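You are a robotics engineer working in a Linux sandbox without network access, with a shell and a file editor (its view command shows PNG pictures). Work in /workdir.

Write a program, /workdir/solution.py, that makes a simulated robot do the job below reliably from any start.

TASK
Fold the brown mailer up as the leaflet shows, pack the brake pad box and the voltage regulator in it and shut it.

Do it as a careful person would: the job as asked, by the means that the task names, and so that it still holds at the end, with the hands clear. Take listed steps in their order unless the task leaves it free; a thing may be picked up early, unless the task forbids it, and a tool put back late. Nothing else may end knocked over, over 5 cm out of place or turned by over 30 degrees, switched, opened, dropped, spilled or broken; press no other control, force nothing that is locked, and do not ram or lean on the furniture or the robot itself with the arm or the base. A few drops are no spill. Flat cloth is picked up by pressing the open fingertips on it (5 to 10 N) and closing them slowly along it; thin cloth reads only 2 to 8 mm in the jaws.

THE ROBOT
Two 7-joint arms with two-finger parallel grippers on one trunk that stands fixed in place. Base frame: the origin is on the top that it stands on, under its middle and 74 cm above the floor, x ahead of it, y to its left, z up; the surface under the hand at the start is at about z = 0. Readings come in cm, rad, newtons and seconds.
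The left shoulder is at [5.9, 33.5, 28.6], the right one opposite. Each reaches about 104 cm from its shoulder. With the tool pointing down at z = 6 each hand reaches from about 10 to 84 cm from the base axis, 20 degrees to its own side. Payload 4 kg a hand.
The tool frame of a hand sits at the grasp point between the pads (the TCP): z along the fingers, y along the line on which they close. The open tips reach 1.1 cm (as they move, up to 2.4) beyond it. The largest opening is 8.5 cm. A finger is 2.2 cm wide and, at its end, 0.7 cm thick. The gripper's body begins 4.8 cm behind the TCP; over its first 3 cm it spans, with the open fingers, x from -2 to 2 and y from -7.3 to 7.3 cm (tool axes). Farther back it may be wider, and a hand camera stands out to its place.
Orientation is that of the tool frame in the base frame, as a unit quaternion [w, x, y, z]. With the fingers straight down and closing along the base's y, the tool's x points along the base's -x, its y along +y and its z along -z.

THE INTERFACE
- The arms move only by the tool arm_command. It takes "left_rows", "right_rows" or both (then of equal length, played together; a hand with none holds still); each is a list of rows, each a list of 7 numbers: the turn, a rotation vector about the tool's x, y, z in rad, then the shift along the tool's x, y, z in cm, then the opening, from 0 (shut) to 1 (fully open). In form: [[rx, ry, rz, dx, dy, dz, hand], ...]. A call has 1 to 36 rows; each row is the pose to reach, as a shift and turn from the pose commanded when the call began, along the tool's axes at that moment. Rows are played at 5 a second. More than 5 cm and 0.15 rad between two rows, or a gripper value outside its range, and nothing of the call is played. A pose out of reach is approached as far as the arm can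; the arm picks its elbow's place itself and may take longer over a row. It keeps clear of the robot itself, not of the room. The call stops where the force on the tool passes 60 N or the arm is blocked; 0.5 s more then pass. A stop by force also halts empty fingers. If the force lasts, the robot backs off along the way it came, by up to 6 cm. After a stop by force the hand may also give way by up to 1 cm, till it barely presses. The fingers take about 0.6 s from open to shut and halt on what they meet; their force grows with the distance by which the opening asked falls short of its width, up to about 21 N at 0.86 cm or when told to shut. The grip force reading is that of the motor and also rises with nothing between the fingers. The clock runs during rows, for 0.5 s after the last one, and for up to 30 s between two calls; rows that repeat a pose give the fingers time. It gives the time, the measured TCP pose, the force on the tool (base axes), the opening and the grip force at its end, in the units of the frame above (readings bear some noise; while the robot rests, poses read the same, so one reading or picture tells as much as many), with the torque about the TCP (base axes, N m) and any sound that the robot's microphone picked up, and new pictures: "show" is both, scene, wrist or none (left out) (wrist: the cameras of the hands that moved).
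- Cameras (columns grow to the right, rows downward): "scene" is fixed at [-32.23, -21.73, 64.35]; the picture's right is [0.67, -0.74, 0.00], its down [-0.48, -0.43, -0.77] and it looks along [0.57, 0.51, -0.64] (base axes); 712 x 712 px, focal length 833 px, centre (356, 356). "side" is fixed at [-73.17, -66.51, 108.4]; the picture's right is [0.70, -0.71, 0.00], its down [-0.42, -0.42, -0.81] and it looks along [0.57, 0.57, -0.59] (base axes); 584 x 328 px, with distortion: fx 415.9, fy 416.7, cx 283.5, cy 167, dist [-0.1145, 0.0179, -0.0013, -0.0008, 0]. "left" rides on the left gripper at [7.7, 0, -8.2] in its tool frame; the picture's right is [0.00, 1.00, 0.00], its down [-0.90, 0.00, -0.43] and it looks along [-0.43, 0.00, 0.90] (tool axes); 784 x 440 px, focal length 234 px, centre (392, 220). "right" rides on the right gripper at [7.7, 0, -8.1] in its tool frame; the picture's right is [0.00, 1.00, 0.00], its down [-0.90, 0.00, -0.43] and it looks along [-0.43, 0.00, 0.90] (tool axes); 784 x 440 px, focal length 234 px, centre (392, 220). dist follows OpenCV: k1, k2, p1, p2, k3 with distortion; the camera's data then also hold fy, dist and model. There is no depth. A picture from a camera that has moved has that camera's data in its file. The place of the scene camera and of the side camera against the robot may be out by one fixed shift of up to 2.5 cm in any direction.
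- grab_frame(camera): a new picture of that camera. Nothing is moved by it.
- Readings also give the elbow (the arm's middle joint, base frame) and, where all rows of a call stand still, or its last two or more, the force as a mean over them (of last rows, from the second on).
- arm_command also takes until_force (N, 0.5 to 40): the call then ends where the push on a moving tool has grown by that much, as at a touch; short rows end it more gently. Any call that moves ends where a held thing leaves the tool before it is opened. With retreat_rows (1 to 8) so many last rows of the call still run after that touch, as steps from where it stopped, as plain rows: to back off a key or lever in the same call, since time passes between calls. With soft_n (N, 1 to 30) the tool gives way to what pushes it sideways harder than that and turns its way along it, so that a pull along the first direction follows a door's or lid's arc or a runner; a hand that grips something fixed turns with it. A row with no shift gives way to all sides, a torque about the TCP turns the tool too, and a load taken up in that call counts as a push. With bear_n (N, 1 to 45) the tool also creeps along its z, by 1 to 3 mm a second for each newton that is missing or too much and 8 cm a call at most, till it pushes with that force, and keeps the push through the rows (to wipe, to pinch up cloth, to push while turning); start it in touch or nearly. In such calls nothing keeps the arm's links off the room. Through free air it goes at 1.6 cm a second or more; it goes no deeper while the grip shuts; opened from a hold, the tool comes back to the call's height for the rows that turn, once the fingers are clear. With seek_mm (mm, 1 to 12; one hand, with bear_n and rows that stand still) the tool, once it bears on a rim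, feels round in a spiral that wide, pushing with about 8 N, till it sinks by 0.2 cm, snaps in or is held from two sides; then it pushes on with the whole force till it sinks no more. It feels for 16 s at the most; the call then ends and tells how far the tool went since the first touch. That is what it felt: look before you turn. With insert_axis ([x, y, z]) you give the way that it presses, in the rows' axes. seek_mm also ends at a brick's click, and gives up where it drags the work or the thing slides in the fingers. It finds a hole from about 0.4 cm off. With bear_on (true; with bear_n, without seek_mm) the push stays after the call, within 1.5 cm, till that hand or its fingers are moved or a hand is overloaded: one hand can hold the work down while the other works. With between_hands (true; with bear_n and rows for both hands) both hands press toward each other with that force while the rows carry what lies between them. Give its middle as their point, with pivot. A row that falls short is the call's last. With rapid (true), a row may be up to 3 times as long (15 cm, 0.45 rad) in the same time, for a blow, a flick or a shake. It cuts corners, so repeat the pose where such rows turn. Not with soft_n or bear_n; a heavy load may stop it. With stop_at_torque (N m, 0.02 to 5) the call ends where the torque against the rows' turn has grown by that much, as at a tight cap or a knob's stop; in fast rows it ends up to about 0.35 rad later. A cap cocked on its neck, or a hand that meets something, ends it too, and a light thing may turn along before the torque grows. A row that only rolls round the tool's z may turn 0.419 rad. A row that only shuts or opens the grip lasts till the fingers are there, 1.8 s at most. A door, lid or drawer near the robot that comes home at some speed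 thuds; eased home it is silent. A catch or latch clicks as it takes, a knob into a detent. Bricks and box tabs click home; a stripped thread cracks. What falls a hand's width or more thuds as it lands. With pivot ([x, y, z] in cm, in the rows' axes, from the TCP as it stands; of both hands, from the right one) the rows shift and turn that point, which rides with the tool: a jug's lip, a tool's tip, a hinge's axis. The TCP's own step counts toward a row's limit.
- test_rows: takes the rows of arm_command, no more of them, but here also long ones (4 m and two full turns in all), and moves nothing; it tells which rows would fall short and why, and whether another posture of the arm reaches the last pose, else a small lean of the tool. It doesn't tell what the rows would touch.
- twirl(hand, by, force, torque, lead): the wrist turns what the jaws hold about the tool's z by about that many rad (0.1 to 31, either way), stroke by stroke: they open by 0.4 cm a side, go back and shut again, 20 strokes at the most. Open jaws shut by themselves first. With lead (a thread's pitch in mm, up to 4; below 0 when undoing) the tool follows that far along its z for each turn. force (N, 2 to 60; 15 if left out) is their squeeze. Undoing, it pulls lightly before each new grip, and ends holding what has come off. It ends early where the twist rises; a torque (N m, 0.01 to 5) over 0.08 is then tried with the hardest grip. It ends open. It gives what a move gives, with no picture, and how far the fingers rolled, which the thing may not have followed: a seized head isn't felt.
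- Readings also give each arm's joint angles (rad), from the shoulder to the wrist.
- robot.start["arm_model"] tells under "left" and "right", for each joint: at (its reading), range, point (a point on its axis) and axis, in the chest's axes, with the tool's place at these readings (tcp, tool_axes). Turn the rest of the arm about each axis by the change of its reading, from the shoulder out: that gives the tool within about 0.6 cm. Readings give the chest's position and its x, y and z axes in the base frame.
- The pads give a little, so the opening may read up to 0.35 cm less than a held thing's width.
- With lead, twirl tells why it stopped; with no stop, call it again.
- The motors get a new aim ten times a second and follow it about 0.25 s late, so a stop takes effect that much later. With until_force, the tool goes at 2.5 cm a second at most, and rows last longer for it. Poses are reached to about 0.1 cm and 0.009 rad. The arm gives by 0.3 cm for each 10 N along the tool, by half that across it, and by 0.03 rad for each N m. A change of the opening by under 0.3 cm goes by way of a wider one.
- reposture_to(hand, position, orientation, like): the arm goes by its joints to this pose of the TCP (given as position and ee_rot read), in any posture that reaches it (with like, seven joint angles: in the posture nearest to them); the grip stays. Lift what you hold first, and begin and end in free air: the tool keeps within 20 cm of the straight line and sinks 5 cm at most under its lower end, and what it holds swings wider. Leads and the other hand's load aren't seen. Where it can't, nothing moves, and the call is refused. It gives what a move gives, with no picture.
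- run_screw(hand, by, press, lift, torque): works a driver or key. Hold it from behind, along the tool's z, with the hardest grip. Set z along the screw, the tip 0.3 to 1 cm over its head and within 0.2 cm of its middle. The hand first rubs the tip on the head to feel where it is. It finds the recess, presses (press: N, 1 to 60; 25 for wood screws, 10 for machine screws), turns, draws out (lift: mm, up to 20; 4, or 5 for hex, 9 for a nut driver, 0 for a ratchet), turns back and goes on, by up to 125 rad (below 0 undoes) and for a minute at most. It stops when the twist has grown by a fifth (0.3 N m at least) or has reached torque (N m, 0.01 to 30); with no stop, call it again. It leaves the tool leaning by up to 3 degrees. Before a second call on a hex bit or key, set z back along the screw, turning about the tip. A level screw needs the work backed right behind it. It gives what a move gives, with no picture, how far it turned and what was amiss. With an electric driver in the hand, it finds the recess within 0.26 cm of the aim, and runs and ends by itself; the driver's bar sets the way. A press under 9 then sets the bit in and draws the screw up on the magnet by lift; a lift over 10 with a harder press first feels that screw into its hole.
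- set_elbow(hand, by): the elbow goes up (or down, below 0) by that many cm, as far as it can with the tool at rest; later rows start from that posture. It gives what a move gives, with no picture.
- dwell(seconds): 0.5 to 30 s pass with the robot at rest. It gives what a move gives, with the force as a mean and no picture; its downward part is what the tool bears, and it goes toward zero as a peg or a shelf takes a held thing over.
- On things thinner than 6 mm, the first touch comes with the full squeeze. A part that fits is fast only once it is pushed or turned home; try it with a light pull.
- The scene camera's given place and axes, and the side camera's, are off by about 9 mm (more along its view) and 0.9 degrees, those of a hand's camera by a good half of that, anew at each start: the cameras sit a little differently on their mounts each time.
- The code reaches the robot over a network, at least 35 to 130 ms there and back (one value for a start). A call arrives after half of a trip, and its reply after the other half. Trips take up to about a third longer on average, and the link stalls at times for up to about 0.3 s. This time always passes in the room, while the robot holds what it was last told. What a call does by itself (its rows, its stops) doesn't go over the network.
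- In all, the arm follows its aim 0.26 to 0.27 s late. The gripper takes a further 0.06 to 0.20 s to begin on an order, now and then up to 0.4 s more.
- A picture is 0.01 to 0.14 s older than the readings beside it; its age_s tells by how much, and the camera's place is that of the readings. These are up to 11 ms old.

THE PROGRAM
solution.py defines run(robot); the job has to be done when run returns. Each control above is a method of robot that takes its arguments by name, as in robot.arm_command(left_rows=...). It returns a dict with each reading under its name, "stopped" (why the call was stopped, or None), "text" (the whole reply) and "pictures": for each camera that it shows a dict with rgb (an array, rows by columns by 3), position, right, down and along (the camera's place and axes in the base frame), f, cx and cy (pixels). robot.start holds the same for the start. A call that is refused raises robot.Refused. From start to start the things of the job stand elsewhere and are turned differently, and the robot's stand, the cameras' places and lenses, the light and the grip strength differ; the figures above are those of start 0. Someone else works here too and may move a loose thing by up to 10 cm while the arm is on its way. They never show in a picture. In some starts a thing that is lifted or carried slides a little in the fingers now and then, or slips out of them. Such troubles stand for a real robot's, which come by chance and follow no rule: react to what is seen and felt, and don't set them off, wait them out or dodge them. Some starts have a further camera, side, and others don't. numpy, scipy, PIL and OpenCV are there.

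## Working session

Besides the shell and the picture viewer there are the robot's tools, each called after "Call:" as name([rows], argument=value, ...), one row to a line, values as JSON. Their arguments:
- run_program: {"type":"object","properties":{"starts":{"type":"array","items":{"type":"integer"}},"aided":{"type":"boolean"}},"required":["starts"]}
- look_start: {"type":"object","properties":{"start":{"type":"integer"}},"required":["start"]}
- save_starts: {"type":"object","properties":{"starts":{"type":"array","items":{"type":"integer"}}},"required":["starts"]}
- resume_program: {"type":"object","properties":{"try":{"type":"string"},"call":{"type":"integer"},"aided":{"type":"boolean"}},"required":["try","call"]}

Start 0 reads:
time: 0.0
left_position: [36.22, 52.01, 33.52]
left_ee_rot: [0.0, 0.0, 1.0, 0.0]
left_ft_force: [-0.2, -0.2, 0.5]
left_torque: [-0.02, 0.03, -0.03]
left_gripper_width: 8.53
left_finger_force: 0.1
left_joint angles: [-0.136, 0.113, 0.489, 1.658, -0.054, 1.384, -2.51]
left_elbow: [10.83, 34.36, 70.37]
right_position: [37.12, 6.22, 24.54]
right_ee_rot: [0.0, 0.001, 1.0, 0.0]
right_ft_force: [-0.4, 0.8, 0.1]
right_torque: [-0.01, -0.01, -0.01]
right_gripper_width: 8.53
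right_finger_force: 0.1
right_joint angles: [0.929, 0.501, 0.051, 1.393, -0.026, 1.248, 2.265]
right_elbow: [18.25, -17.11, 65.4]
chest position: [0.0, 0.01, 28.58]
chest axes: [[1.0, 0.0, 0.0], [0.0, 1.0, 0.0], [0.0, 0.0, 1.0]]
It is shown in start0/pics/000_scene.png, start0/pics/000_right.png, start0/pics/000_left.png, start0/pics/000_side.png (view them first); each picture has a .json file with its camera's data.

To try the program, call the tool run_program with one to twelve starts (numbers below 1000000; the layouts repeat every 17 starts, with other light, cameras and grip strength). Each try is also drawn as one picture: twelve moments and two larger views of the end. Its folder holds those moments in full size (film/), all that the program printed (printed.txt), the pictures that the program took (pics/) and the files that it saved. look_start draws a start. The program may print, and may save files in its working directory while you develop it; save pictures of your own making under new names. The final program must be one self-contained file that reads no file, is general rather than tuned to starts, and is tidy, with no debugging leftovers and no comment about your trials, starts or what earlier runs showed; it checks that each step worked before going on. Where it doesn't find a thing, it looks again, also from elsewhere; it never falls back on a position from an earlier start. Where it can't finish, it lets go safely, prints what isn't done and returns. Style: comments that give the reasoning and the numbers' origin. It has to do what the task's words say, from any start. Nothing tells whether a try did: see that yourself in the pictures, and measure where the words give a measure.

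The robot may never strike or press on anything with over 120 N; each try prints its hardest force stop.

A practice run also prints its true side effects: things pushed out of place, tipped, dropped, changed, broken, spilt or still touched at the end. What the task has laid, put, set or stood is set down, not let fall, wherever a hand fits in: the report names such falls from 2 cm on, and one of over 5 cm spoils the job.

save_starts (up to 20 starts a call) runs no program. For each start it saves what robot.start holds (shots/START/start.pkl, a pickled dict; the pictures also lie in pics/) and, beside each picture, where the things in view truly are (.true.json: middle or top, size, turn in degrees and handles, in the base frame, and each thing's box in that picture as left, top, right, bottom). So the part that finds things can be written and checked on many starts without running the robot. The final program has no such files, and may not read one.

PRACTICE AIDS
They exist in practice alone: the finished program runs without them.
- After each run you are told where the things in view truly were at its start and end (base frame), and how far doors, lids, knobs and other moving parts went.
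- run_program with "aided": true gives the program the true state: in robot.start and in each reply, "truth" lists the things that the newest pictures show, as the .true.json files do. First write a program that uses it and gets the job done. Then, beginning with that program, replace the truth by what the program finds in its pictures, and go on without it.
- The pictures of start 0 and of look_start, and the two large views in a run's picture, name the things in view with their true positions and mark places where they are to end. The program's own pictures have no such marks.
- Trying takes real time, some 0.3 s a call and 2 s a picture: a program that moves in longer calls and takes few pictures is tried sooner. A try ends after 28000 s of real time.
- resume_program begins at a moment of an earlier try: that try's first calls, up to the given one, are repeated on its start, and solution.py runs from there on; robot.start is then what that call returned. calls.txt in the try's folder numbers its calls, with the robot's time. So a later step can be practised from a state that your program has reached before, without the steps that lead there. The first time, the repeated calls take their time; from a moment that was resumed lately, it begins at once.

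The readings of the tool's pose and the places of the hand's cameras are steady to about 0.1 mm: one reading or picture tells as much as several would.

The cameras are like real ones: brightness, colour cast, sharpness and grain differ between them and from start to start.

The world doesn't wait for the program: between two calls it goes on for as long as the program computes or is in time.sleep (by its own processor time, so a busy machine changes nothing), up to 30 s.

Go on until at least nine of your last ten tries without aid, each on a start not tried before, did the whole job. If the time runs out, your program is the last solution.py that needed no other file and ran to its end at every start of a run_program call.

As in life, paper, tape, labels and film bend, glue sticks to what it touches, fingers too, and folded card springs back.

```bash
cd /workdir; ls -laR . | head -50; cat start0/pics/*.json; nproc; free -g
```

```text
.:
total 16
drwxr-xr-x  4 agent agent 4096 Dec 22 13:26 .
drwxr-xr-x 22 root  root  4096 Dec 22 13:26 ..
drwxr-xr-x  2 agent agent 4096 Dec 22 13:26 pics
drwxr-xr-x  3 agent agent 4096 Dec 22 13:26 start0

./pics:
total 8
drwxr-xr-x 2 agent agent 4096 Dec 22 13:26 .
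drwxr-xr-x 4 agent agent 4096 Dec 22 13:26 ..

./start0:
total 12
drwxr-xr-x 3 agent agent 4096 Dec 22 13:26 .
drwxr-xr-x 4 agent agent 4096 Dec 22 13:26 ..
drwxr-xr-x 2 agent agent 4096 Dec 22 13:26 pics

./start0/pics:
total 1900
drwxr-xr-x 2 agent agent   4096 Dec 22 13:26 .
drwxr-xr-x 3 agent agent   4096 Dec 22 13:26 ..
-rw-r--r-- 1 agent agent    194 Jan  1  1970 000_left.json
-rw-r--r-- 1 agent agent 428938 Jan  1  1970 000_left.png
-rw-r--r-- 1 agent agent    190 Jan  1  1970 000_right.json
-rw-r--r-- 1 agent agent 442737 Jan  1  1970 000_right.png
-rw-r--r-- 1 agent agent    196 Jan  1  1970 000_scene.json
-rw-r--r-- 1 agent agent 749798 Jan  1  1970 000_scene.png
-rw-r--r-- 1 agent agent    277 Jan  1  1970 000_side.json
-rw-r--r-- 1 agent agent 289171 Jan  1  1970 000_side.png
{"position": [28.56, 52.02, 41.69], "right": [-0.0008, 1.0, -0.0011], "down": [0.9031, 0.0012, 0.4293], "along": [0.4293, -0.0006, -0.9031], "f": 234.3, "cx": 392.0, "cy": 220.0, "age_s": 0.091}{"position": [29.41, 6.07, 32.7], "right": [0.0004, 1.0, -0.0005], "down": [0.9031, -0.0003, 0.4295], "along": [0.4295, -0.0006, -0.9031], "f": 234.3, "cx": 392.0, "cy": 220.0, "age_s": 0.1}{"position": [-32.23, -21.73, 64.35], "right": [0.6678, -0.7443, 0.0], "down": [-0.4767, -0.4277, -0.768], "along": [0.5716, 0.5129, -0.6404], "f": 833.0, "cx": 356.0, "cy": 356.0, "age_s": 0.098}{"position": [-73.17, -66.51, 108.4], "right": [0.7041, -0.7101, 0.0], "down": [-0.4205, -0.4169, -0.8058], "along": [0.5722, 0.5674, -0.5922], "f": 415.9, "cx": 283.5, "cy": 167.0, "fy": 416.7, "dist": [-0.1145, 0.0179, -0.0013, -0.0008, 0], "model": "radial", "age_s": 0.108}2
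               total        used        free      shared  buff/cache   available
Mem:               3           0           3           0           0           3
Swap:              0           0           0
```

View /workdir/start0/pics/000_scene.png

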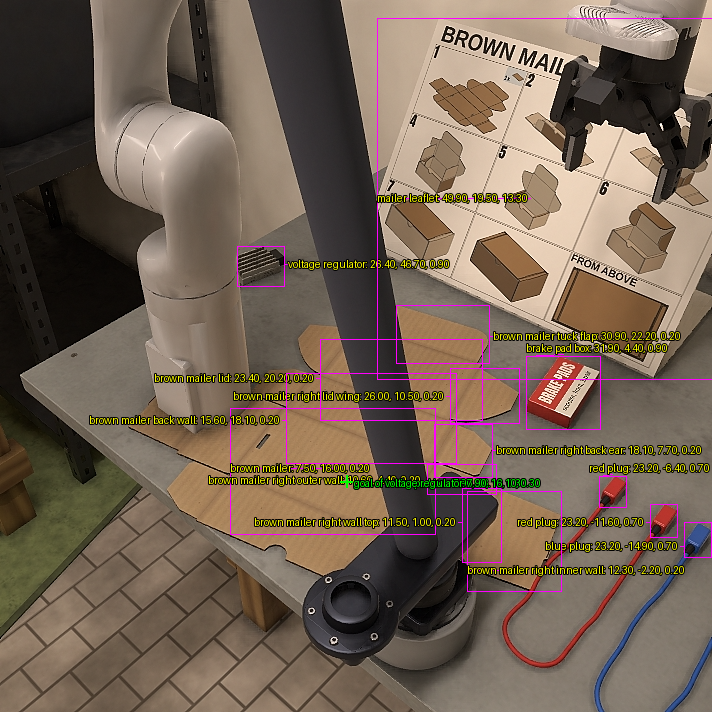

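View /workdir/start0/pics/000_right.png

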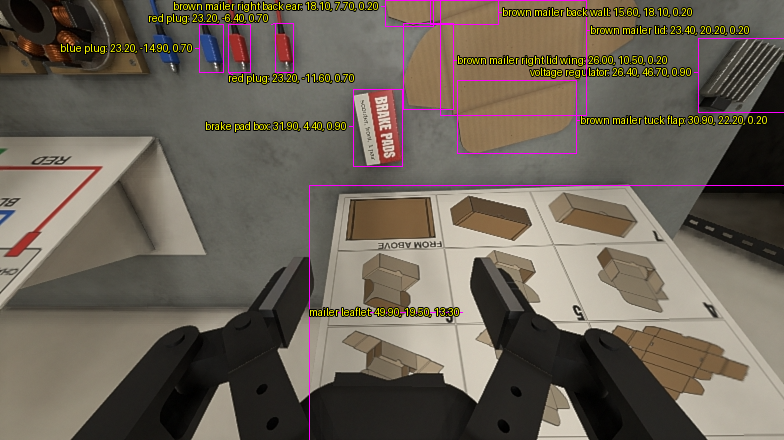

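View /workdir/start0/pics/000_left.png

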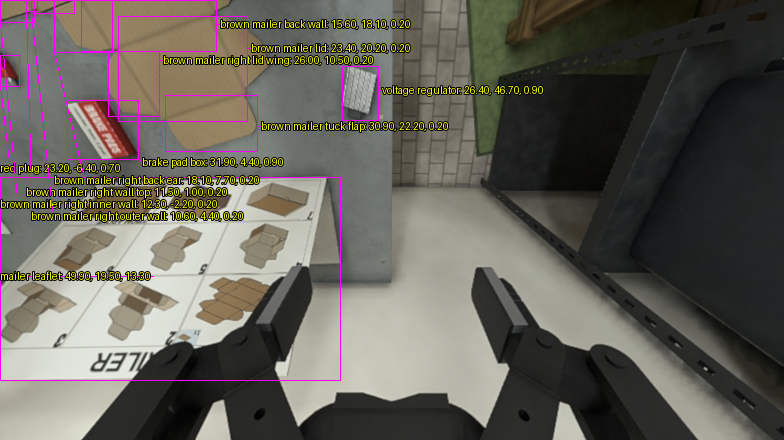

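View /workdir/start0/pics/000_side.png

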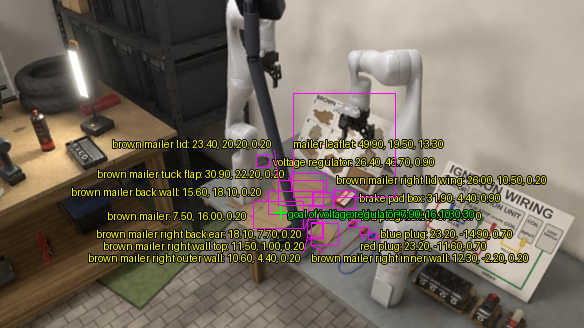

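Call:
save_starts(starts=[0,1,2,3,4,5,6,7,8,9,10,11,12,13,14,15,16])

```text
shots/0: start.pkl, pics/000_scene.true.json, pics/000_right.true.json, pics/000_left.true.json, pics/000_side.true.json
shots/1: start.pkl, pics/000_scene.true.json, pics/000_right.true.json, pics/000_left.true.json, pics/000_side.true.json
shots/2: start.pkl, pics/000_scene.true.json, pics/000_right.true.json, pics/000_left.true.json, pics/000_side.true.json
shots/3: start.pkl, pics/000_scene.true.json, pics/000_right.true.json, pics/000_left.true.json, pics/000_side.true.json
shots/4: start.pkl, pics/000_scene.true.json, pics/000_right.true.json, pics/000_left.true.json, pics/000_side.true.json
shots/5: start.pkl, pics/000_scene.true.json, pics/000_right.true.json, pics/000_left.true.json, pics/000_side.true.json
shots/6: start.pkl, pics/000_scene.true.json, pics/000_right.true.json, pics/000_left.true.json, pics/000_side.true.json
shots/7: start.pkl, pics/000_scene.true.json, pics/000_right.true.json, pics/000_left.true.json, pics/000_side.true.json
shots/8: start.pkl, pics/000_scene.true.json, pics/000_right.true.json, pics/000_left.true.json, pics/000_side.true.json
shots/9: start.pkl, pics/000_scene.true.json, pics/000_right.true.json, pics/000_left.true.json, pics/000_side.true.json
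shots/10: start.pkl, pics/000_scene.true.json, pics/000_right.true.json, pics/000_left.true.json, pics/000_side.true.json
shots/11: start.pkl, pics/000_scene.true.json, pics/000_right.true.json, pics/000_left.true.json, pics/000_side.true.json
shots/12: start.pkl, pics/000_scene.true.json, pics/000_right.true.json, pics/000_left.true.json, pics/000_side.true.json
shots/13: start.pkl, pics/000_scene.true.json, pics/000_right.true.json, pics/000_left.true.json, pics/000_side.true.json
shots/14: start.pkl, pics/000_scene.true.json, pics/000_right.true.json, pics/000_left.true.json, pics/000_side.true.json
shots/15: start.pkl, pics/000_scene.true.json, pics/000_right.true.json, pics/000_left.true.json, pics/000_side.true.json
shots/16: start.pkl, pics/000_scene.true.json, pics/000_right.true.json, pics/000_left.true.json, pics/000_side.true.json
```

```bash
cd /workdir; ls shots/0 shots/0/pics; cat shots/0/pics/000_scene.true.json; echo; python3 -c "
import pickle
d=pickle.load(open('shots/0/start.pkl','rb'))
for k,v in d.items():
    if k!='pictures': print(k,v)
for k,v in d['pictures'].items(): print(k,{a:(b if a!='rgb' else b.shape) for a,b in v.items()})
"; python3 -V; pip list 2>/dev/null
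```

```text
shots/0:
pics
start.pkl

shots/0/pics:
000_left.json
000_left.png
000_left.true.json
000_right.json
000_right.png
000_right.true.json
000_scene.json
000_scene.png
000_scene.true.json
000_side.json
000_side.png
000_side.true.json
{"time_s": 0.0, "things": [{"name": "brown mailer", "centre": [7.5, 16.0, 0.2], "size": [17.6, 10.3, 0.3], "yaw": -75.0, "tilt": 0, "foot_top_z": [0.0, 0.3], "box": [230, 408, 435, 534]}, {"name": "brake pad box", "centre": [31.9, 4.4, 0.9], "size": [8.5, 4.8, 1.8], "yaw": 8.0, "tilt": 0, "foot_top_z": [0.0, 1.8], "box": [526, 356, 600, 429]}, {"name": "brown mailer inside", "top": [7.9, 16.1, 0.3], "size": [13.2, 7.6], "yaw": -75.0}, {"name": "voltage regulator", "centre": [26.4, 46.7, 0.9], "size": [6.8, 4.4, 1.8], "yaw": -15.0, "tilt": 0, "foot_top_z": [0.0, 1.8], "box": [237, 246, 284, 286]}, {"name": "mailer leaflet", "centre": [49.9, 19.5, 13.3], "size": [42.0, 19.3, 26.5], "yaw": -88.0, "tilt": 0, "foot_top_z": [0.0, 26.5], "box": [377, 18, 712, 379]}, {"name": "brown mailer right lid wing", "centre": [26.0, 10.5, 0.2], "handles": [[27.5, 8.6, 0.2]], "moves": "turns", "axis": [-0.97, -0.25, 0.0], "pivot": [25.2, 12.7, 0.2], "now": 0.0, "shut_open": [90.0, 0.0], "box": [450, 368, 519, 423]}, {"name": "brown mailer tuck flap", "centre": [30.9, 22.2, 0.2], "handles": [[32.9, 22.7, 0.2]], "moves": "turns", "axis": [0.25, -0.97, 0.0], "pivot": [28.2, 21.5, 0.2], "now": -0.0, "shut_open": [90.0, 0.0], "box": [396, 305, 489, 363]}, {"name": "red plug", "centre": [23.2, -6.4, 0.7], "size": [1.3, 1.3, 4.6], "yaw": -90.0, "tilt": 90, "foot_top_z": [0.0, 1.3], "box": [599, 476, 626, 507]}, {"name": "brown mailer right back ear", "centre": [18.1, 7.7, 0.2], "handles": [[18.2, 6.0, 0.2]], "moves": "turns", "axis": [-0.97, -0.25, 0.0], "pivot":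 [17.8, 9.9, 0.2], "now": 0.0, "shut_open": [90.0, 0.0], "box": [434, 424, 492, 477]}, {"name": "brown mailer lid", "centre": [23.4, 20.2, 0.2], "moves": "turns", "axis": [0.25, -0.97, 0.0], "pivot": [18.6, 18.9, 0.2], "now": -0.0, "shut_open": [90.0, 0.0], "box": [320, 339, 482, 420]}, {"name": "red plug", "centre": [23.2, -11.6, 0.7], "size": [1.3, 1.3, 4.6], "yaw": -90.0, "tilt": 90, "foot_top_z": [0.0, 1.3], "box": [650, 504, 677, 537]}, {"name": "brown mailer back wall", "centre": [15.6, 18.1, 0.2], "moves": "turns", "axis": [0.25, -0.97, 0.0], "pivot": [12.5, 17.3, 0.2], "now": -0.0, "shut_open": [90.0, 0.0], "box": [286, 373, 456, 463]}, {"name": "blue plug", "centre": [23.2, -14.9, 0.7], "size": [1.3, 1.3, 4.6], "yaw": -90.0, "tilt": 90, "foot_top_z": [0.0, 1.3], "box": [684, 522, 711, 557]}, {"name": "brown mailer right wall top", "centre": [11.5, 1.0, 0.2], "moves": "turns", "axis": [-0.97, -0.25, 0.0], "pivot": [11.4, 1.4, 0.2], "now": -0.0, "shut_open": [90.0, 0.0], "box": [462, 488, 501, 562]}, {"name": "brown mailer right inner wall", "centre": [12.3, -2.2, 0.2], "handles": [[12.9, -4.5, 0.2]], "moves": "turns", "axis": [-0.97, -0.25, 0.0], "pivot": [11.5, 0.7, 0.2], "now": -0.0, "shut_open": [90.0, 0.0], "box": [467, 491, 561, 591]}, {"name": "brown mailer right outer wall", "centre": [10.6, 4.4, 0.2], "moves": "turns", "axis": [-0.97, -0.25, 0.0], "pivot": [9.8, 7.5, 0.2], "now": -0.0, "shut_open": [90.0, 0.0], "box": [427, 464, 496, 494]}]}
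stopped None
text time: 0.0
left_position: [36.22, 52.01, 33.52]
left_ee_rot: [0.0, 0.0, 1.0, 0.0]
left_ft_force: [-0.2, -0.2, 0.5]
left_torque: [-0.02, 0.03, -0.03]
left_gripper_width: 8.53
left_finger_force: 0.1
left_joint angles: [-0.136, 0.113, 0.489, 1.658, -0.054, 1.384, -2.51]
left_elbow: [10.83, 34.36, 70.37]
right_position: [37.12, 6.22, 24.54]
right_ee_rot: [0.0, 0.001, 1.0, 0.0]
right_ft_force: [-0.4, 0.8, 0.1]
right_torque: [-0.01, -0.01, -0.01]
right_gripper_width: 8.53
right_finger_force: 0.1
right_joint angles: [0.929, 0.501, 0.051, 1.393, -0.026, 1.248, 2.265]
right_elbow: [18.25, -17.11, 65.4]
chest position: [0.0, 0.01, 28.58]
chest axes: [[1.0, 0.0, 0.0], [0.0, 1.0, 0.0], [0.0, 0.0, 1.0]]
time 0.0
left_position [36.22, 52.01, 33.52]
left_ee_rot [0.0, 0.0, 1.0, 0.0]
left_ft_force [-0.2, -0.2, 0.5]
left_torque [-0.02, 0.03, -0.03]
left_gripper_width 8.53
left_finger_force 0.1
left_joint angles [-0.136, 0.113, 0.489, 1.658, -0.054, 1.384, -2.51]
left_elbow [10.83, 34.36, 70.37]
right_position [37.12, 6.22, 24.54]
right_ee_rot [0.0, 0.001, 1.0, 0.0]
right_ft_force [-0.4, 0.8, 0.1]
right_torque [-0.01, -0.01, -0.01]
right_gripper_width 8.53
right_finger_force 0.1
right_joint angles [0.929, 0.501, 0.051, 1.393, -0.026, 1.248, 2.265]
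right_elbow [18.25, -17.11, 65.4]
chest position [0.0, 0.01, 28.58]
chest axes [[1.0, 0.0, 0.0], [0.0, 1.0, 0.0], [0.0, 0.0, 1.0]]
arm_model {'left': {'at': [-0.13701, 0.1131, 0.48799, 1.65806, -0.05393, 1.38352, -2.50926], 'range': [[-3.05433, 3.05433], [-2.19911, 2.19911], [-3.05433, 3.05433], [0.03491, 2.53073], [-3.05433, 3.05433], [-2.04204, 2.04204], [-3.05433, 3.05433]], 'point': [[6.0, 33.0, -12.83], [5.93, 33.53, 0.0], [8.19, 34.49, 20.91], [10.92, 34.3, 41.78], [27.81, 45.88, 37.87], [36.21, 52.02, 35.9], [36.23, 52.0, 19.15]], 'axis': [[0.0, 0.0, -1.0], [-0.1365, 0.9906, 0.0], [0.1118, 0.0154, 0.9936], [-0.582, 0.8114, 0.0529], [0.7926, 0.5807, -0.186], [-0.591, 0.8067, -0.0001], [0.0002, 0.0, -1.0]], 'slides': [False, False, False, False, False, False, False], 'tcp': [36.23, 52.0, 4.95], 'tool_axes': [[-1.0, 0.0, -0.0002], [0.0, 1.0, 0.0], [0.0002, 0.0, -1.0]]}, 'right': {'at': [0.92886, 0.50073, 0.05096, 1.3926, -0.02618, 1.24861, 2.26474], 'range': [[-3.05433, 3.05433], [-2.19911, 2.19911], [-3.05433, 3.05433], [0.03491, 2.53073], [-3.05433, 3.05433], [-2.04204, 2.04204], [-3.05433, 3.05433]], 'point': [[6.0, -33.0, -12.83], [6.43, -33.32, 0.0], [12.99, -25.62, 18.46], [18.54, -17.12, 36.9], [30.71, -1.53, 30.29], [37.13, 6.2, 26.94], [37.12, 6.22, 10.19]], 'axis': [[0.0, 0.0, 1.0], [-0.8009, 0.5988, 0.0], [-0.2874, -0.3844, -0.8773], [-0.7731, 0.6338, -0.0244], [-0.6074, -0.7287, 0.3163], [-0.7681, 0.6404, 0.0004], [0.0, -0.0005, 1.0]], 'slides': [False, False, False, False, False, False, False], 'tcp': [37.12, 6.23, -4.01], 'tool_axes': [[-1.0, 0.001, 0.0], [0.001, 1.0, 0.0005], [0.0, 0.0005, -1.0]]}}
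scene {'position': array([-32.23, -21.73,  64.35]), 'right': array([ 0.6678, -0.7443,  0.    ]), 'down': array([-0.4767, -0.4277, -0.768 ]), 'along': array([ 0.5716,  0.5129, -0.6404]), 'f': 833.0, 'cx': 356.0, 'cy': 356.0, 'age_s': 0.098, 'rgb': (712, 712, 3)}
right {'position': array([29.41,  6.07, 32.7 ]), 'right': array([ 4.e-04,  1.e+00, -5.e-04]), 'down': array([ 9.031e-01, -3.000e-04,  4.295e-01]), 'along': array([ 4.295e-01, -6.000e-04, -9.031e-01]), 'f': 234.3, 'cx': 392.0, 'cy': 220.0, 'age_s': 0.1, 'rgb': (440, 784, 3)}
left {'position': array([28.56, 52.02, 41.69]), 'right': array([-8.0e-04,  1.0e+00, -1.1e-03]), 'down': array([0.9031, 0.0012, 0.4293]), 'along': array([ 4.293e-01, -6.000e-04, -9.031e-01]), 'f': 234.3, 'cx': 392.0, 'cy': 220.0, 'age_s': 0.091, 'rgb': (440, 784, 3)}
side {'position': array([-73.17, -66.51, 108.4 ]), 'right': array([ 0.7041, -0.7101,  0.    ]), 'down': array([-0.4205, -0.4169, -0.8058]), 'along': array([ 0.5722,  0.5674, -0.5922]), 'f': 415.9, 'cx': 283.5, 'cy': 167.0, 'fy': 416.7, 'dist': array([-0.1145,  0.0179, -0.0013, -0.0008,  0.    ]), 'model': 'radial', 'age_s': 0.108, 'rgb': (328, 584, 3)}
Python 3.13.15
```

```bash
cd /workdir; cat > /tmp/a.py <<'E'
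import json,glob,pickle
from PIL import Image
for s in range(17):
    T={}
    for f in glob.glob(f'shots/{s}/pics/*.true.json'):
        for t in json.load(open(f))['things']: T[t['name']]=t
    d=pickle.load(open(f'shots/{s}/start.pkl','rb'))
    print('==',s,d['left_position'],d['right_position'],d['chest position'], d['arm_model']['left']['point'][0], d['pictures']['scene']['position'], d['pictures']['left']['f'])
    for n,t in T.items():
        if n in('brown mailer','brake pad box','voltage regulator','brown mailer inside','mailer leaflet'): print('  ',n,t.get('centre',t.get('top')),t['size'],t['yaw'])
    print('   others',[(n,t.get('centre')) for n,t in T.items() if 'mailer' not in n and n not in('brake pad box','voltage regulator')])
W=Image.new('RGB',(356*6,356*3))
for s in range(17):
    W.paste(Image.open(f'shots/{s}/pics/000_scene.png').resize((356,356)),(356*(s%6),356*(s//6)))
W.save('/tmp/all.png')
E
python3 /tmp/a.py; python3 -c "import cv2,scipy,numpy;print(cv2.__version__,scipy.__version__,numpy.__version__)"; python3 -c "import matplotlib"; python3 -c "import mujoco"
```

```text
== 0 [36.22, 52.01, 33.52] [37.12, 6.22, 24.54] [0.0, 0.01, 28.58] [6.0, 33.0, -12.83] [-32.23 -21.73  64.35] 234.3
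   brown mailer [7.5, 16.0, 0.2] [17.6, 10.3, 0.3] -75.0
   brake pad box [31.9, 4.4, 0.9] [8.5, 4.8, 1.8] 8.0
   brown mailer inside [7.9, 16.1, 0.3] [13.2, 7.6] -75.0
   voltage regulator [26.4, 46.7, 0.9] [6.8, 4.4, 1.8] -15.0
   mailer leaflet [49.9, 19.5, 13.3] [42.0, 19.3, 26.5] -88.0
   others [('red plug', [23.2, -11.6, 0.7]), ('blue plug', [23.2, -14.9, 0.7])]
== 1 [50.39, 55.31, 29.06] [37.2, 5.7, 25.42] [0.0, 0.02, 28.58] [6.0, 33.0, -12.83] [-14.61 -17.52  86.15] 234.3
   brown mailer [14.2, 12.8, 0.2] [17.6, 10.3, 0.3] -79.0
   brake pad box [28.9, -4.5, 0.9] [8.5, 4.8, 1.8] -26.0
   brown mailer inside [14.6, 12.8, 0.3] [13.2, 7.6] -79.0
   voltage regulator [32.1, 38.9, 0.9] [6.8, 4.4, 1.8] 150.0
   mailer leaflet [51.7, 19.7, 13.3] [42.0, 19.3, 26.5] -90.0
   others [('red plug', [23.2, -11.4, 0.7])]
== 2 [6.48, 80.21, 29.68] [37.58, 1.93, 25.23] [0.01, 0.02, 28.57] [6.0, 33.0, -12.83] [-32.62  90.62  66.74] 234.3
   brown mailer [16.2, 53.8, 0.2] [17.6, 10.3, 0.3] -85.0
   brake pad box [30.5, 28.6, 0.9] [8.5, 4.8, 1.8] 98.0
   brown mailer inside [16.6, 53.8, 0.3] [13.2, 7.6] -85.0
   voltage regulator [29.0, 73.3, 0.9] [6.8, 4.4, 1.8] 155.0
   others [('blue plug', [23.2, 10.1, 0.7]), ('wiring chart', [42.4, -22.0, 13.3]), ('red plug', [23.2, 18.6, 0.7]), ('blue lead', [11.5, 7.5, 0.3]), ('red lead', [11.4, 16.0, 0.3])]
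== 3 [44.84, 60.4, 29.1] [45.19, 8.55, 24.81] [0.0, -0.03, 28.57] [6.0, 33.0, -12.83] [-15.97 -54.21 103.88] 234.3
   brown mailer [14.1, 16.5, 0.2] [17.6, 10.3, 0.3] -109.0
   brake pad box [20.5, -4.3, 0.9] [8.5, 4.8, 1.8] 72.0
   brown mailer inside [14.5, 16.4, 0.3] [13.2, 7.6] -109.0
   voltage regulator [40.7, 39.0, 0.9] [6.8, 4.4, 1.8] 47.0
   mailer leaflet [53.5, 8.3, 13.3] [42.0, 19.3, 26.5] -87.0
   others [('red plug', [23.2, -16.6, 0.7])]
== 4 [6.44, 80.1, 27.04] [37.14, 6.11, 26.77] [-0.0, 0.01, 28.59] [6.0, 33.0, -12.83] [-42.21 -55.56  81.45] 234.3
   brown mailer [9.7, 16.7, 0.2] [17.6, 10.3, 0.3] -92.0
   brake pad box [33.2, -3.6, 0.9] [8.5, 4.8, 1.8] -15.0
   brown mailer inside [10.1, 16.7, 0.3] [13.2, 7.6] -92.0
   voltage regulator [19.3, 44.9, 0.9] [6.8, 4.4, 1.8] 132.0
   mailer leaflet [51.4, 15.0, 13.3] [42.0, 19.3, 26.5] -85.0
   others [('red plug', [23.2, -11.6, 0.7]), ('blue plug', [23.2, -14.9, 0.7])]
== 5 [39.81, 55.32, 31.47] [37.6, 0.56, 30.52] [0.0, 0.01, 28.58] [6.0, 33.0, -12.83] [ -7.32 -26.67  85.63] 234.3
   brown mailer [5.5, 18.0, 0.2] [17.6, 10.3, 0.3] -87.0
   brake pad box [22.5, -6.2, 0.9] [8.5, 4.8, 1.8] 5.0
   brown mailer inside [5.9, 18.0, 0.3] [13.2, 7.6] -87.0
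   voltage regulator [23.1, 37.2, 0.9] [6.8, 4.4, 1.8] -102.0
   mailer leaflet [51.0, 17.9, 13.3] [42.0, 19.3, 26.5] -86.0
   others [('red plug', [23.2, -16.6, 0.7]), ('blue plug', [23.2, -25.1, 0.7]), ('red lead', [11.4, -14.0, 0.3])]
== 6 [43.13, 61.64, 24.49] [37.15, 5.89, 32.2] [0.0, 0.01, 28.58] [6.0, 33.0, -12.83] [-2.02  2.48 97.78] 234.3
   brown mailer [12.8, 15.7, 0.2] [17.6, 10.3, 0.3] -85.0
   brake pad box [31.0, -2.2, 0.9] [8.5, 4.8, 1.8] -40.0
   brown mailer inside [13.2, 15.7, 0.3] [13.2, 7.6] -85.0
   voltage regulator [18.7, 42.0, 0.9] [6.8, 4.4, 1.8] 27.0
   mailer leaflet [51.2, 18.5, 13.3] [42.0, 19.3, 26.5] -87.0
   others [('red plug', [23.2, -16.6, 0.7])]
== 7 [40.66, 59.78, 32.5] [45.15, 8.7, 27.55] [-0.0, -0.01, 28.57] [6.0, 33.0, -12.83] [-52.85 -73.71 124.43] 234.3
   brown mailer [9.0, 14.6, 0.2] [17.6, 10.3, 0.3] -91.0
   brake pad box [27.0, -3.2, 0.9] [8.5, 4.8, 1.8] -22.0
   brown mailer inside [9.4, 14.6, 0.3] [13.2, 7.6] -91.0
   voltage regulator [26.6, 44.3, 0.9] [6.8, 4.4, 1.8] 151.0
   mailer leaflet [50.0, 21.8, 13.3] [42.0, 19.3, 26.5] -89.0
   others [('red plug', [23.2, -16.6, 0.7]), ('blue plug', [23.2, -19.9, 0.7])]
== 8 [45.86, 47.46, 31.37] [37.17, 5.74, 24.65] [-0.0, 0.01, 28.59] [6.0, 33.0, -12.83] [-26.56 -48.46 104.37] 234.3
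   brown mailer [9.8, 16.9, 0.2] [17.6, 10.3, 0.3] -64.0
   brake pad box [31.9, -1.0, 0.9] [8.5, 4.8, 1.8] 85.0
   brown mailer inside [10.1, 17.1, 0.3] [13.2, 7.6] -64.0
   voltage regulator [30.6, 38.1, 0.9] [6.8, 4.4, 1.8] -52.0
   mailer leaflet [51.5, 20.9, 13.3] [42.0, 19.3, 26.5] -81.0
   others [('red plug', [23.2, -16.6, 0.7]), ('blue plug', [23.2, -19.9, 0.7])]
== 9 [42.19, 62.3, 31.2] [37.62, 0.37, 27.45] [-0.01, 0.01, 28.58] [6.0, 33.0, -12.83] [-63.18 -67.99 124.27] 234.3
   brown mailer [12.9, 14.8, 0.2] [17.6, 10.3, 0.3] -90.0
   brake pad box [31.0, -4.5, 0.9] [8.5, 4.8, 1.8] -25.0
   brown mailer inside [13.3, 14.8, 0.3] [13.2, 7.6] -90.0
   voltage regulator [25.4, 40.0, 0.9] [6.8, 4.4, 1.8] -47.0
   mailer leaflet [50.4, 16.1, 13.3] [42.0, 19.3, 26.5] -87.0
   others [('red plug', [23.2, -16.6, 0.7]), ('blue plug', [23.2, -19.9, 0.7])]
== 10 [43.43, 64.99, 28.71] [37.31, 4.93, 27.69] [-0.02, 0.01, 28.58] [6.0, 33.0, -12.83] [-43.43 -72.31 131.7 ] 234.3
   brown mailer [11.7, 16.3, 0.2] [17.6, 10.3, 0.3] -73.0
   brake pad box [29.8, -2.8, 0.9] [8.5, 4.8, 1.8] 85.0
   brown mailer inside [12.1, 16.4, 0.3] [13.2, 7.6] -73.0
   voltage regulator [25.0, 42.4, 0.9] [6.8, 4.4, 1.8] 49.0
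   mailer leaflet [49.5, 18.0, 13.3] [42.0, 19.3, 26.5] -82.0
   others [('red plug', [23.2, -16.6, 0.7]), ('blue plug', [23.2, -19.9, 0.7])]
== 11 [47.7, 58.07, 30.49] [45.21, 8.47, 23.89] [-0.01, -0.01, 28.58] [6.0, 33.0, -12.83] [-107.94  130.99  152.51] 234.3
   brown mailer [14.3, 16.2, 0.2] [17.6, 10.3, 0.3] -65.0
   brake pad box [34.1, -12.3, 0.9] [8.5, 4.8, 1.8] 97.0
   brown mailer inside [14.7, 16.4, 0.3] [13.2, 7.6] -65.0
   voltage regulator [26.4, 38.2, 0.9] [6.8, 4.4, 1.8] 170.0
   mailer leaflet [51.4, 20.3, 13.3] [42.0, 19.3, 26.5] -84.0
   others [('red plug', [23.2, -16.6, 0.7])]
== 12 [38.23, 45.56, 32.49] [37.56, 1.63, 26.58] [-0.01, 0.0, 28.61] [6.0, 33.0, -12.83] [-19.67 -50.02 104.52] 234.3
   brown mailer [11.5, 16.7, 0.2] [17.6, 10.3, 0.3] -113.0
   brake pad box [28.8, -4.2, 0.9] [8.5, 4.8, 1.8] 29.0
   brown mailer inside [11.9, 16.5, 0.3] [13.2, 7.6] -113.0
   voltage regulator [33.8, 36.3, 0.9] [6.8, 4.4, 1.8] 81.0
   mailer leaflet [49.6, 12.8, 13.3] [42.0, 19.3, 26.5] -86.0
   others [('red plug', [23.2, -16.6, 0.7]), ('blue plug', [23.2, -19.9, 0.7])]
== 13 [42.7, 61.94, 25.72] [45.15, 8.61, 26.49] [-0.02, -0.0, 28.59] [6.0, 33.0, -12.83] [-59.59 -47.42  79.18] 234.3
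   brown mailer [8.6, 17.5, 0.2] [17.6, 10.3, 0.3] -80.0
   brake pad box [34.3, -3.4, 0.9] [8.5, 4.8, 1.8] -90.0
   brown mailer inside [9.0, 17.6, 0.3] [13.2, 7.6] -80.0
   voltage regulator [26.8, 35.6, 0.9] [6.8, 4.4, 1.8] -18.0
   mailer leaflet [52.9, 17.0, 13.3] [42.0, 19.3, 26.5] -95.0
   others [('red plug', [23.2, -16.6, 0.7])]
== 14 [41.4, 62.85, 28.9] [37.18, 5.79, 32.77] [0.0, -0.01, 28.57] [6.0, 33.0, -12.83] [ -3.47 -27.03  82.66] 234.3
   brown mailer [5.5, 15.7, 0.2] [17.6, 10.3, 0.3] -98.0
   brake pad box [30.2, 0.1, 0.9] [8.5, 4.8, 1.8] 14.0
   brown mailer inside [5.9, 15.6, 0.3] [13.2, 7.6] -98.0
   voltage regulator [20.7, 41.3, 0.9] [6.8, 4.4, 1.8] 147.0
   mailer leaflet [49.8, 18.6, 13.3] [42.0, 19.3, 26.5] -86.0
   others [('red plug', [23.2, -16.6, 0.7]), ('blue plug', [23.2, -19.9, 0.7])]
== 15 [42.93, 49.95, 25.46] [37.31, 4.96, 28.37] [0.0, -0.0, 28.57] [6.0, 33.0, -12.83] [ -2.38 -30.78  80.65] 234.3
   brown mailer [10.2, 15.8, 0.2] [17.6, 10.3, 0.3] -82.0
   brake pad box [23.7, -4.9, 0.9] [8.5, 4.8, 1.8] -17.0
   brown mailer inside [10.6, 15.9, 0.3] [13.2, 7.6] -82.0
   voltage regulator [20.6, 40.4, 0.9] [6.8, 4.4, 1.8] -83.0
   mailer leaflet [48.5, 14.5, 13.3] [42.0, 19.3, 26.5] -92.0
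   others [('red plug', [23.2, -16.6, 0.7])]
== 16 [43.26, 51.02, 34.0] [37.52, 2.8, 25.21] [-0.01, 0.02, 28.6] [6.0, 33.0, -12.83] [-24.2  -39.35  62.1 ] 234.3
   brown mailer [8.2, 15.8, 0.2] [17.6, 10.3, 0.3] -76.0
   brake pad box [27.3, -1.5, 0.9] [8.5, 4.8, 1.8] 12.0
   voltage regulator [22.3, 37.2, 0.9] [6.8, 4.4, 1.8] -36.0
   mailer leaflet [48.5, 21.8, 13.3] [42.0, 19.3, 26.5] -87.0
   others [('red plug', [23.2, -16.6, 0.7]), ('blue plug', [23.2, -25.1, 0.7])]
4.12.0 1.16.1 2.3.5Traceback (most recent call last):
  File "<string>", line 1, in <module>
    import matplotlib
ModuleNotFoundError: No module named 'matplotlib'
```

View /tmp/all.png

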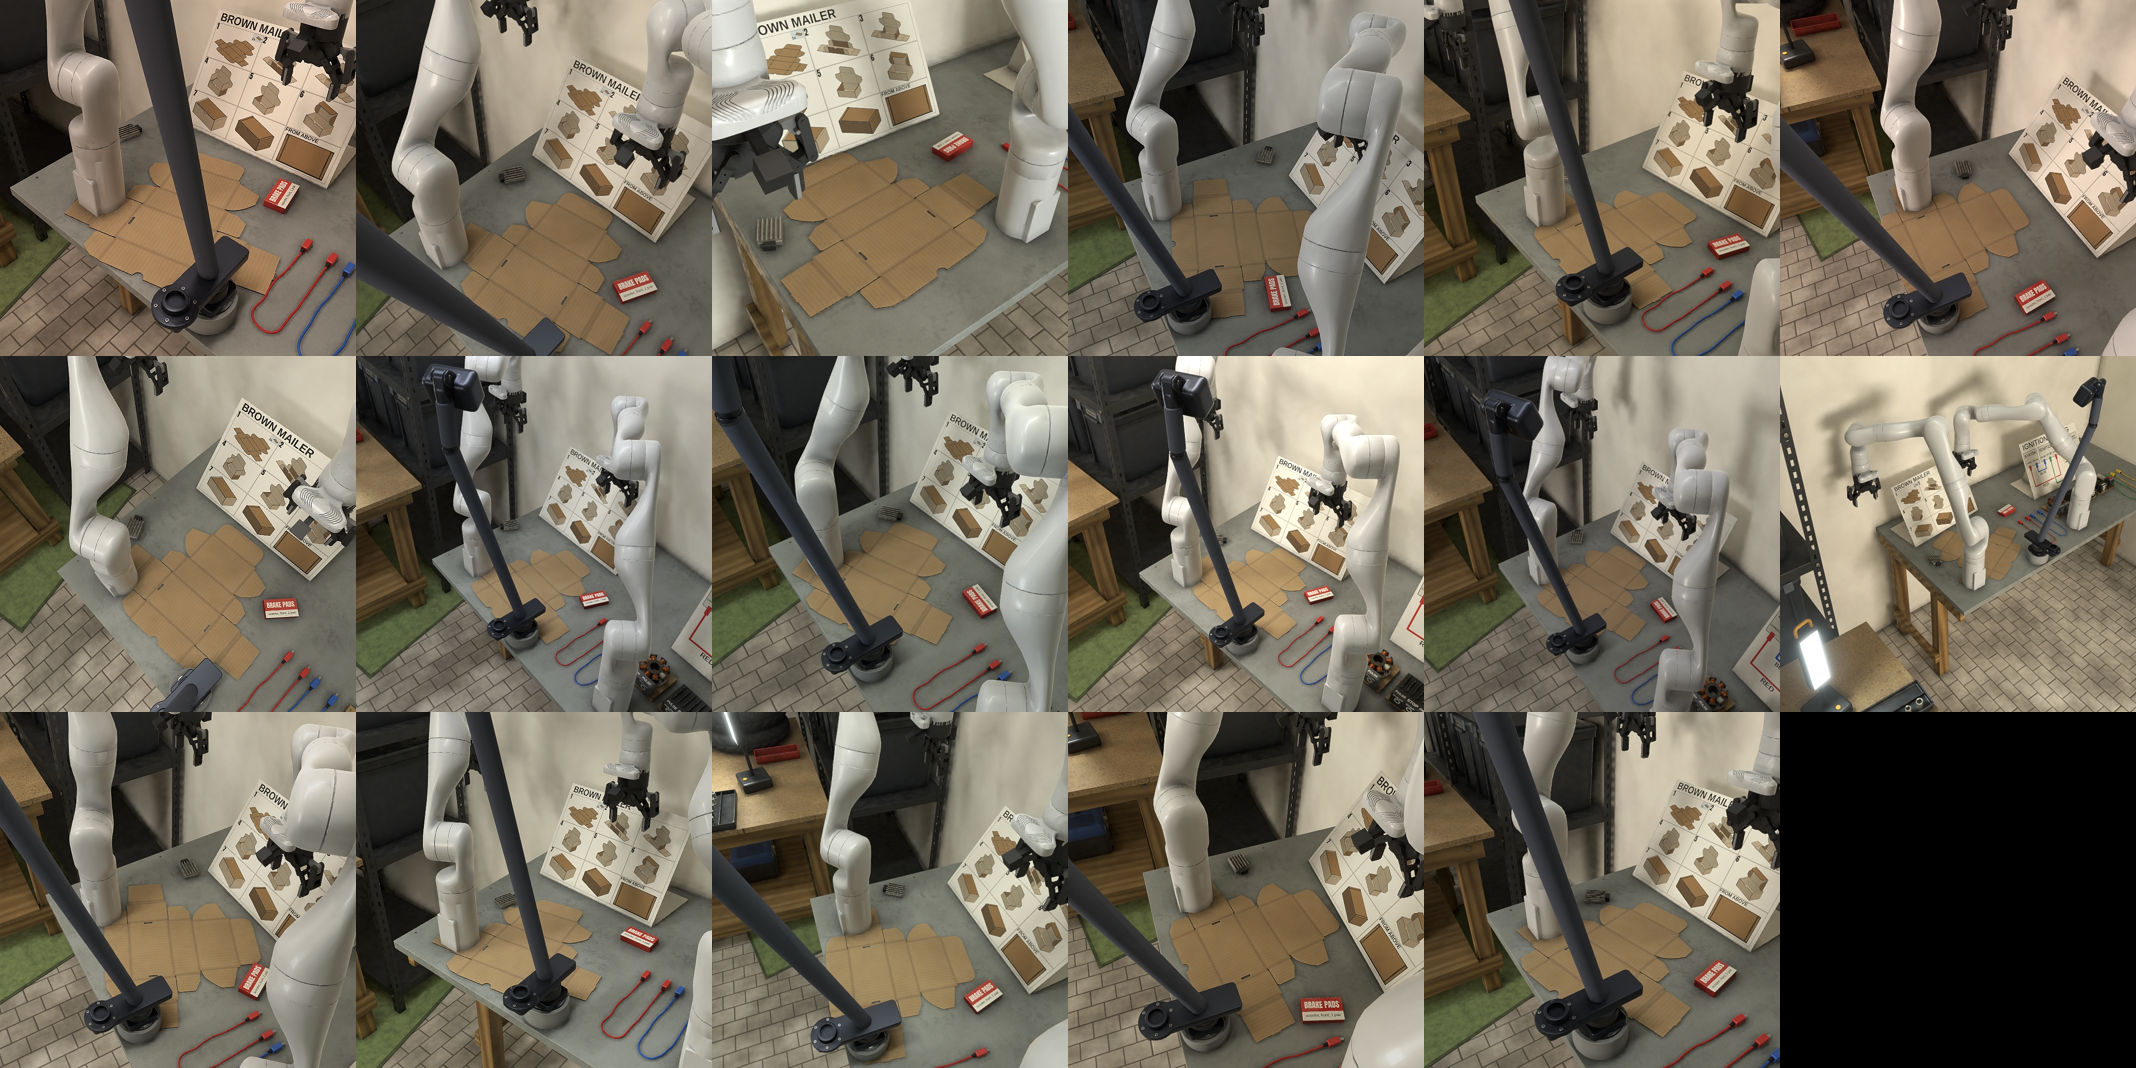

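```bash
cd /workdir; python3 -c "
from PIL import Image
W=Image.new('RGB',(1424,1424))
for i,s in enumerate([2,6,11,13]):
    W.paste(Image.open(f'shots/{s}/pics/000_scene.png'),(712*(i%2),712*(i//2)))
W.save('/tmp/all.png')
import json,glob
T={}
for f in glob.glob('shots/2/pics/*.true.json'):
    for t in json.load(open(f))['things']: T[t['name']]=t
for t in T.values(): t.pop('box',0);print(t)
"
```

```text
{'name': 'brown mailer', 'centre': [16.2, 53.8, 0.2], 'size': [17.6, 10.3, 0.3], 'yaw': -85.0, 'tilt': 0, 'foot_top_z': [0.0, 0.3]}
{'name': 'brake pad box', 'centre': [30.5, 28.6, 0.9], 'size': [8.5, 4.8, 1.8], 'yaw': 98.0, 'tilt': 0, 'foot_top_z': [0.0, 1.8]}
{'name': 'brown mailer inside', 'top': [16.6, 53.8, 0.3], 'size': [13.2, 7.6], 'yaw': -85.0}
{'name': 'voltage regulator', 'centre': [29.0, 73.3, 0.9], 'size': [6.8, 4.4, 1.8], 'yaw': 155.0, 'tilt': 0, 'foot_top_z': [0.0, 1.8]}
{'name': 'blue plug', 'centre': [23.2, 10.1, 0.7], 'size': [1.3, 1.3, 4.6], 'yaw': -90.0, 'tilt': 90, 'foot_top_z': [0.0, 1.3]}
{'name': 'wiring chart', 'centre': [42.4, -22.0, 13.3], 'size': [42.0, 19.3, 26.5], 'yaw': -90.0, 'tilt': 0, 'foot_top_z': [0.0, 26.5]}
{'name': 'red plug', 'centre': [23.2, 18.6, 0.7], 'size': [1.3, 1.3, 4.6], 'yaw': -90.0, 'tilt': 90, 'foot_top_z': [0.0, 1.3]}
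{'name': 'brown mailer left inner wall', 'centre': [14.6, 72.6, 0.2], 'handles': [[14.4, 74.9, 0.2]], 'moves': 'turns', 'axis': [1.0, 0.08, 0.0], 'pivot': [14.9, 69.5, 0.2], 'now': -0.0, 'shut_open': [90.0, 0.0]}
{'name': 'brown mailer left wall top', 'centre': [14.9, 69.2, 0.2], 'moves': 'turns', 'axis': [1.0, 0.08, 0.0], 'pivot': [14.9, 68.8, 0.2], 'now': -0.0, 'shut_open': [90.0, 0.0]}
{'name': 'brown mailer left front ear', 'centre': [7.2, 63.8, 0.2], 'handles': [[7.4, 65.5, 0.2]], 'moves': 'turns', 'axis': [1.0, 0.08, 0.0], 'pivot': [7.2, 61.5, 0.2], 'now': -0.0, 'shut_open': [90.0, 0.0]}
{'name': 'brown mailer left outer wall', 'centre': [15.2, 65.7, 0.2], 'moves': 'turns', 'axis': [1.0, 0.08, 0.0], 'pivot': [15.5, 62.6, 0.2], 'now': -0.0, 'shut_open': [90.0, 0.0]}
{'name': 'blue lead', 'centre': [11.5, 7.5, 0.3], 'corners': [[21.1, 10.1, 0.6], [3.5, 9.3, 0.2], [3.3, 6.1, 0.2], [21.1, 4.9, 0.6]], 'top_z': 0.6}
{'name': 'brown mailer left back ear', 'centre': [23.4, 65.2, 0.2], 'handles': [[22.9, 66.8, 0.2]], 'moves': 'turns', 'axis': [1.0, 0.08, 0.0], 'pivot': [23.8, 62.9, 0.2], 'now': 0.0, 'shut_open': [90.0, 0.0]}
{'name': 'red lead', 'centre': [11.4, 16.0, 0.3], 'corners': [[21.1, 18.6, 0.6], [3.8, 18.2, 0.2], [3.4, 14.1, 0.2], [21.1, 13.4, 0.6]], 'top_z': 0.6}
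```

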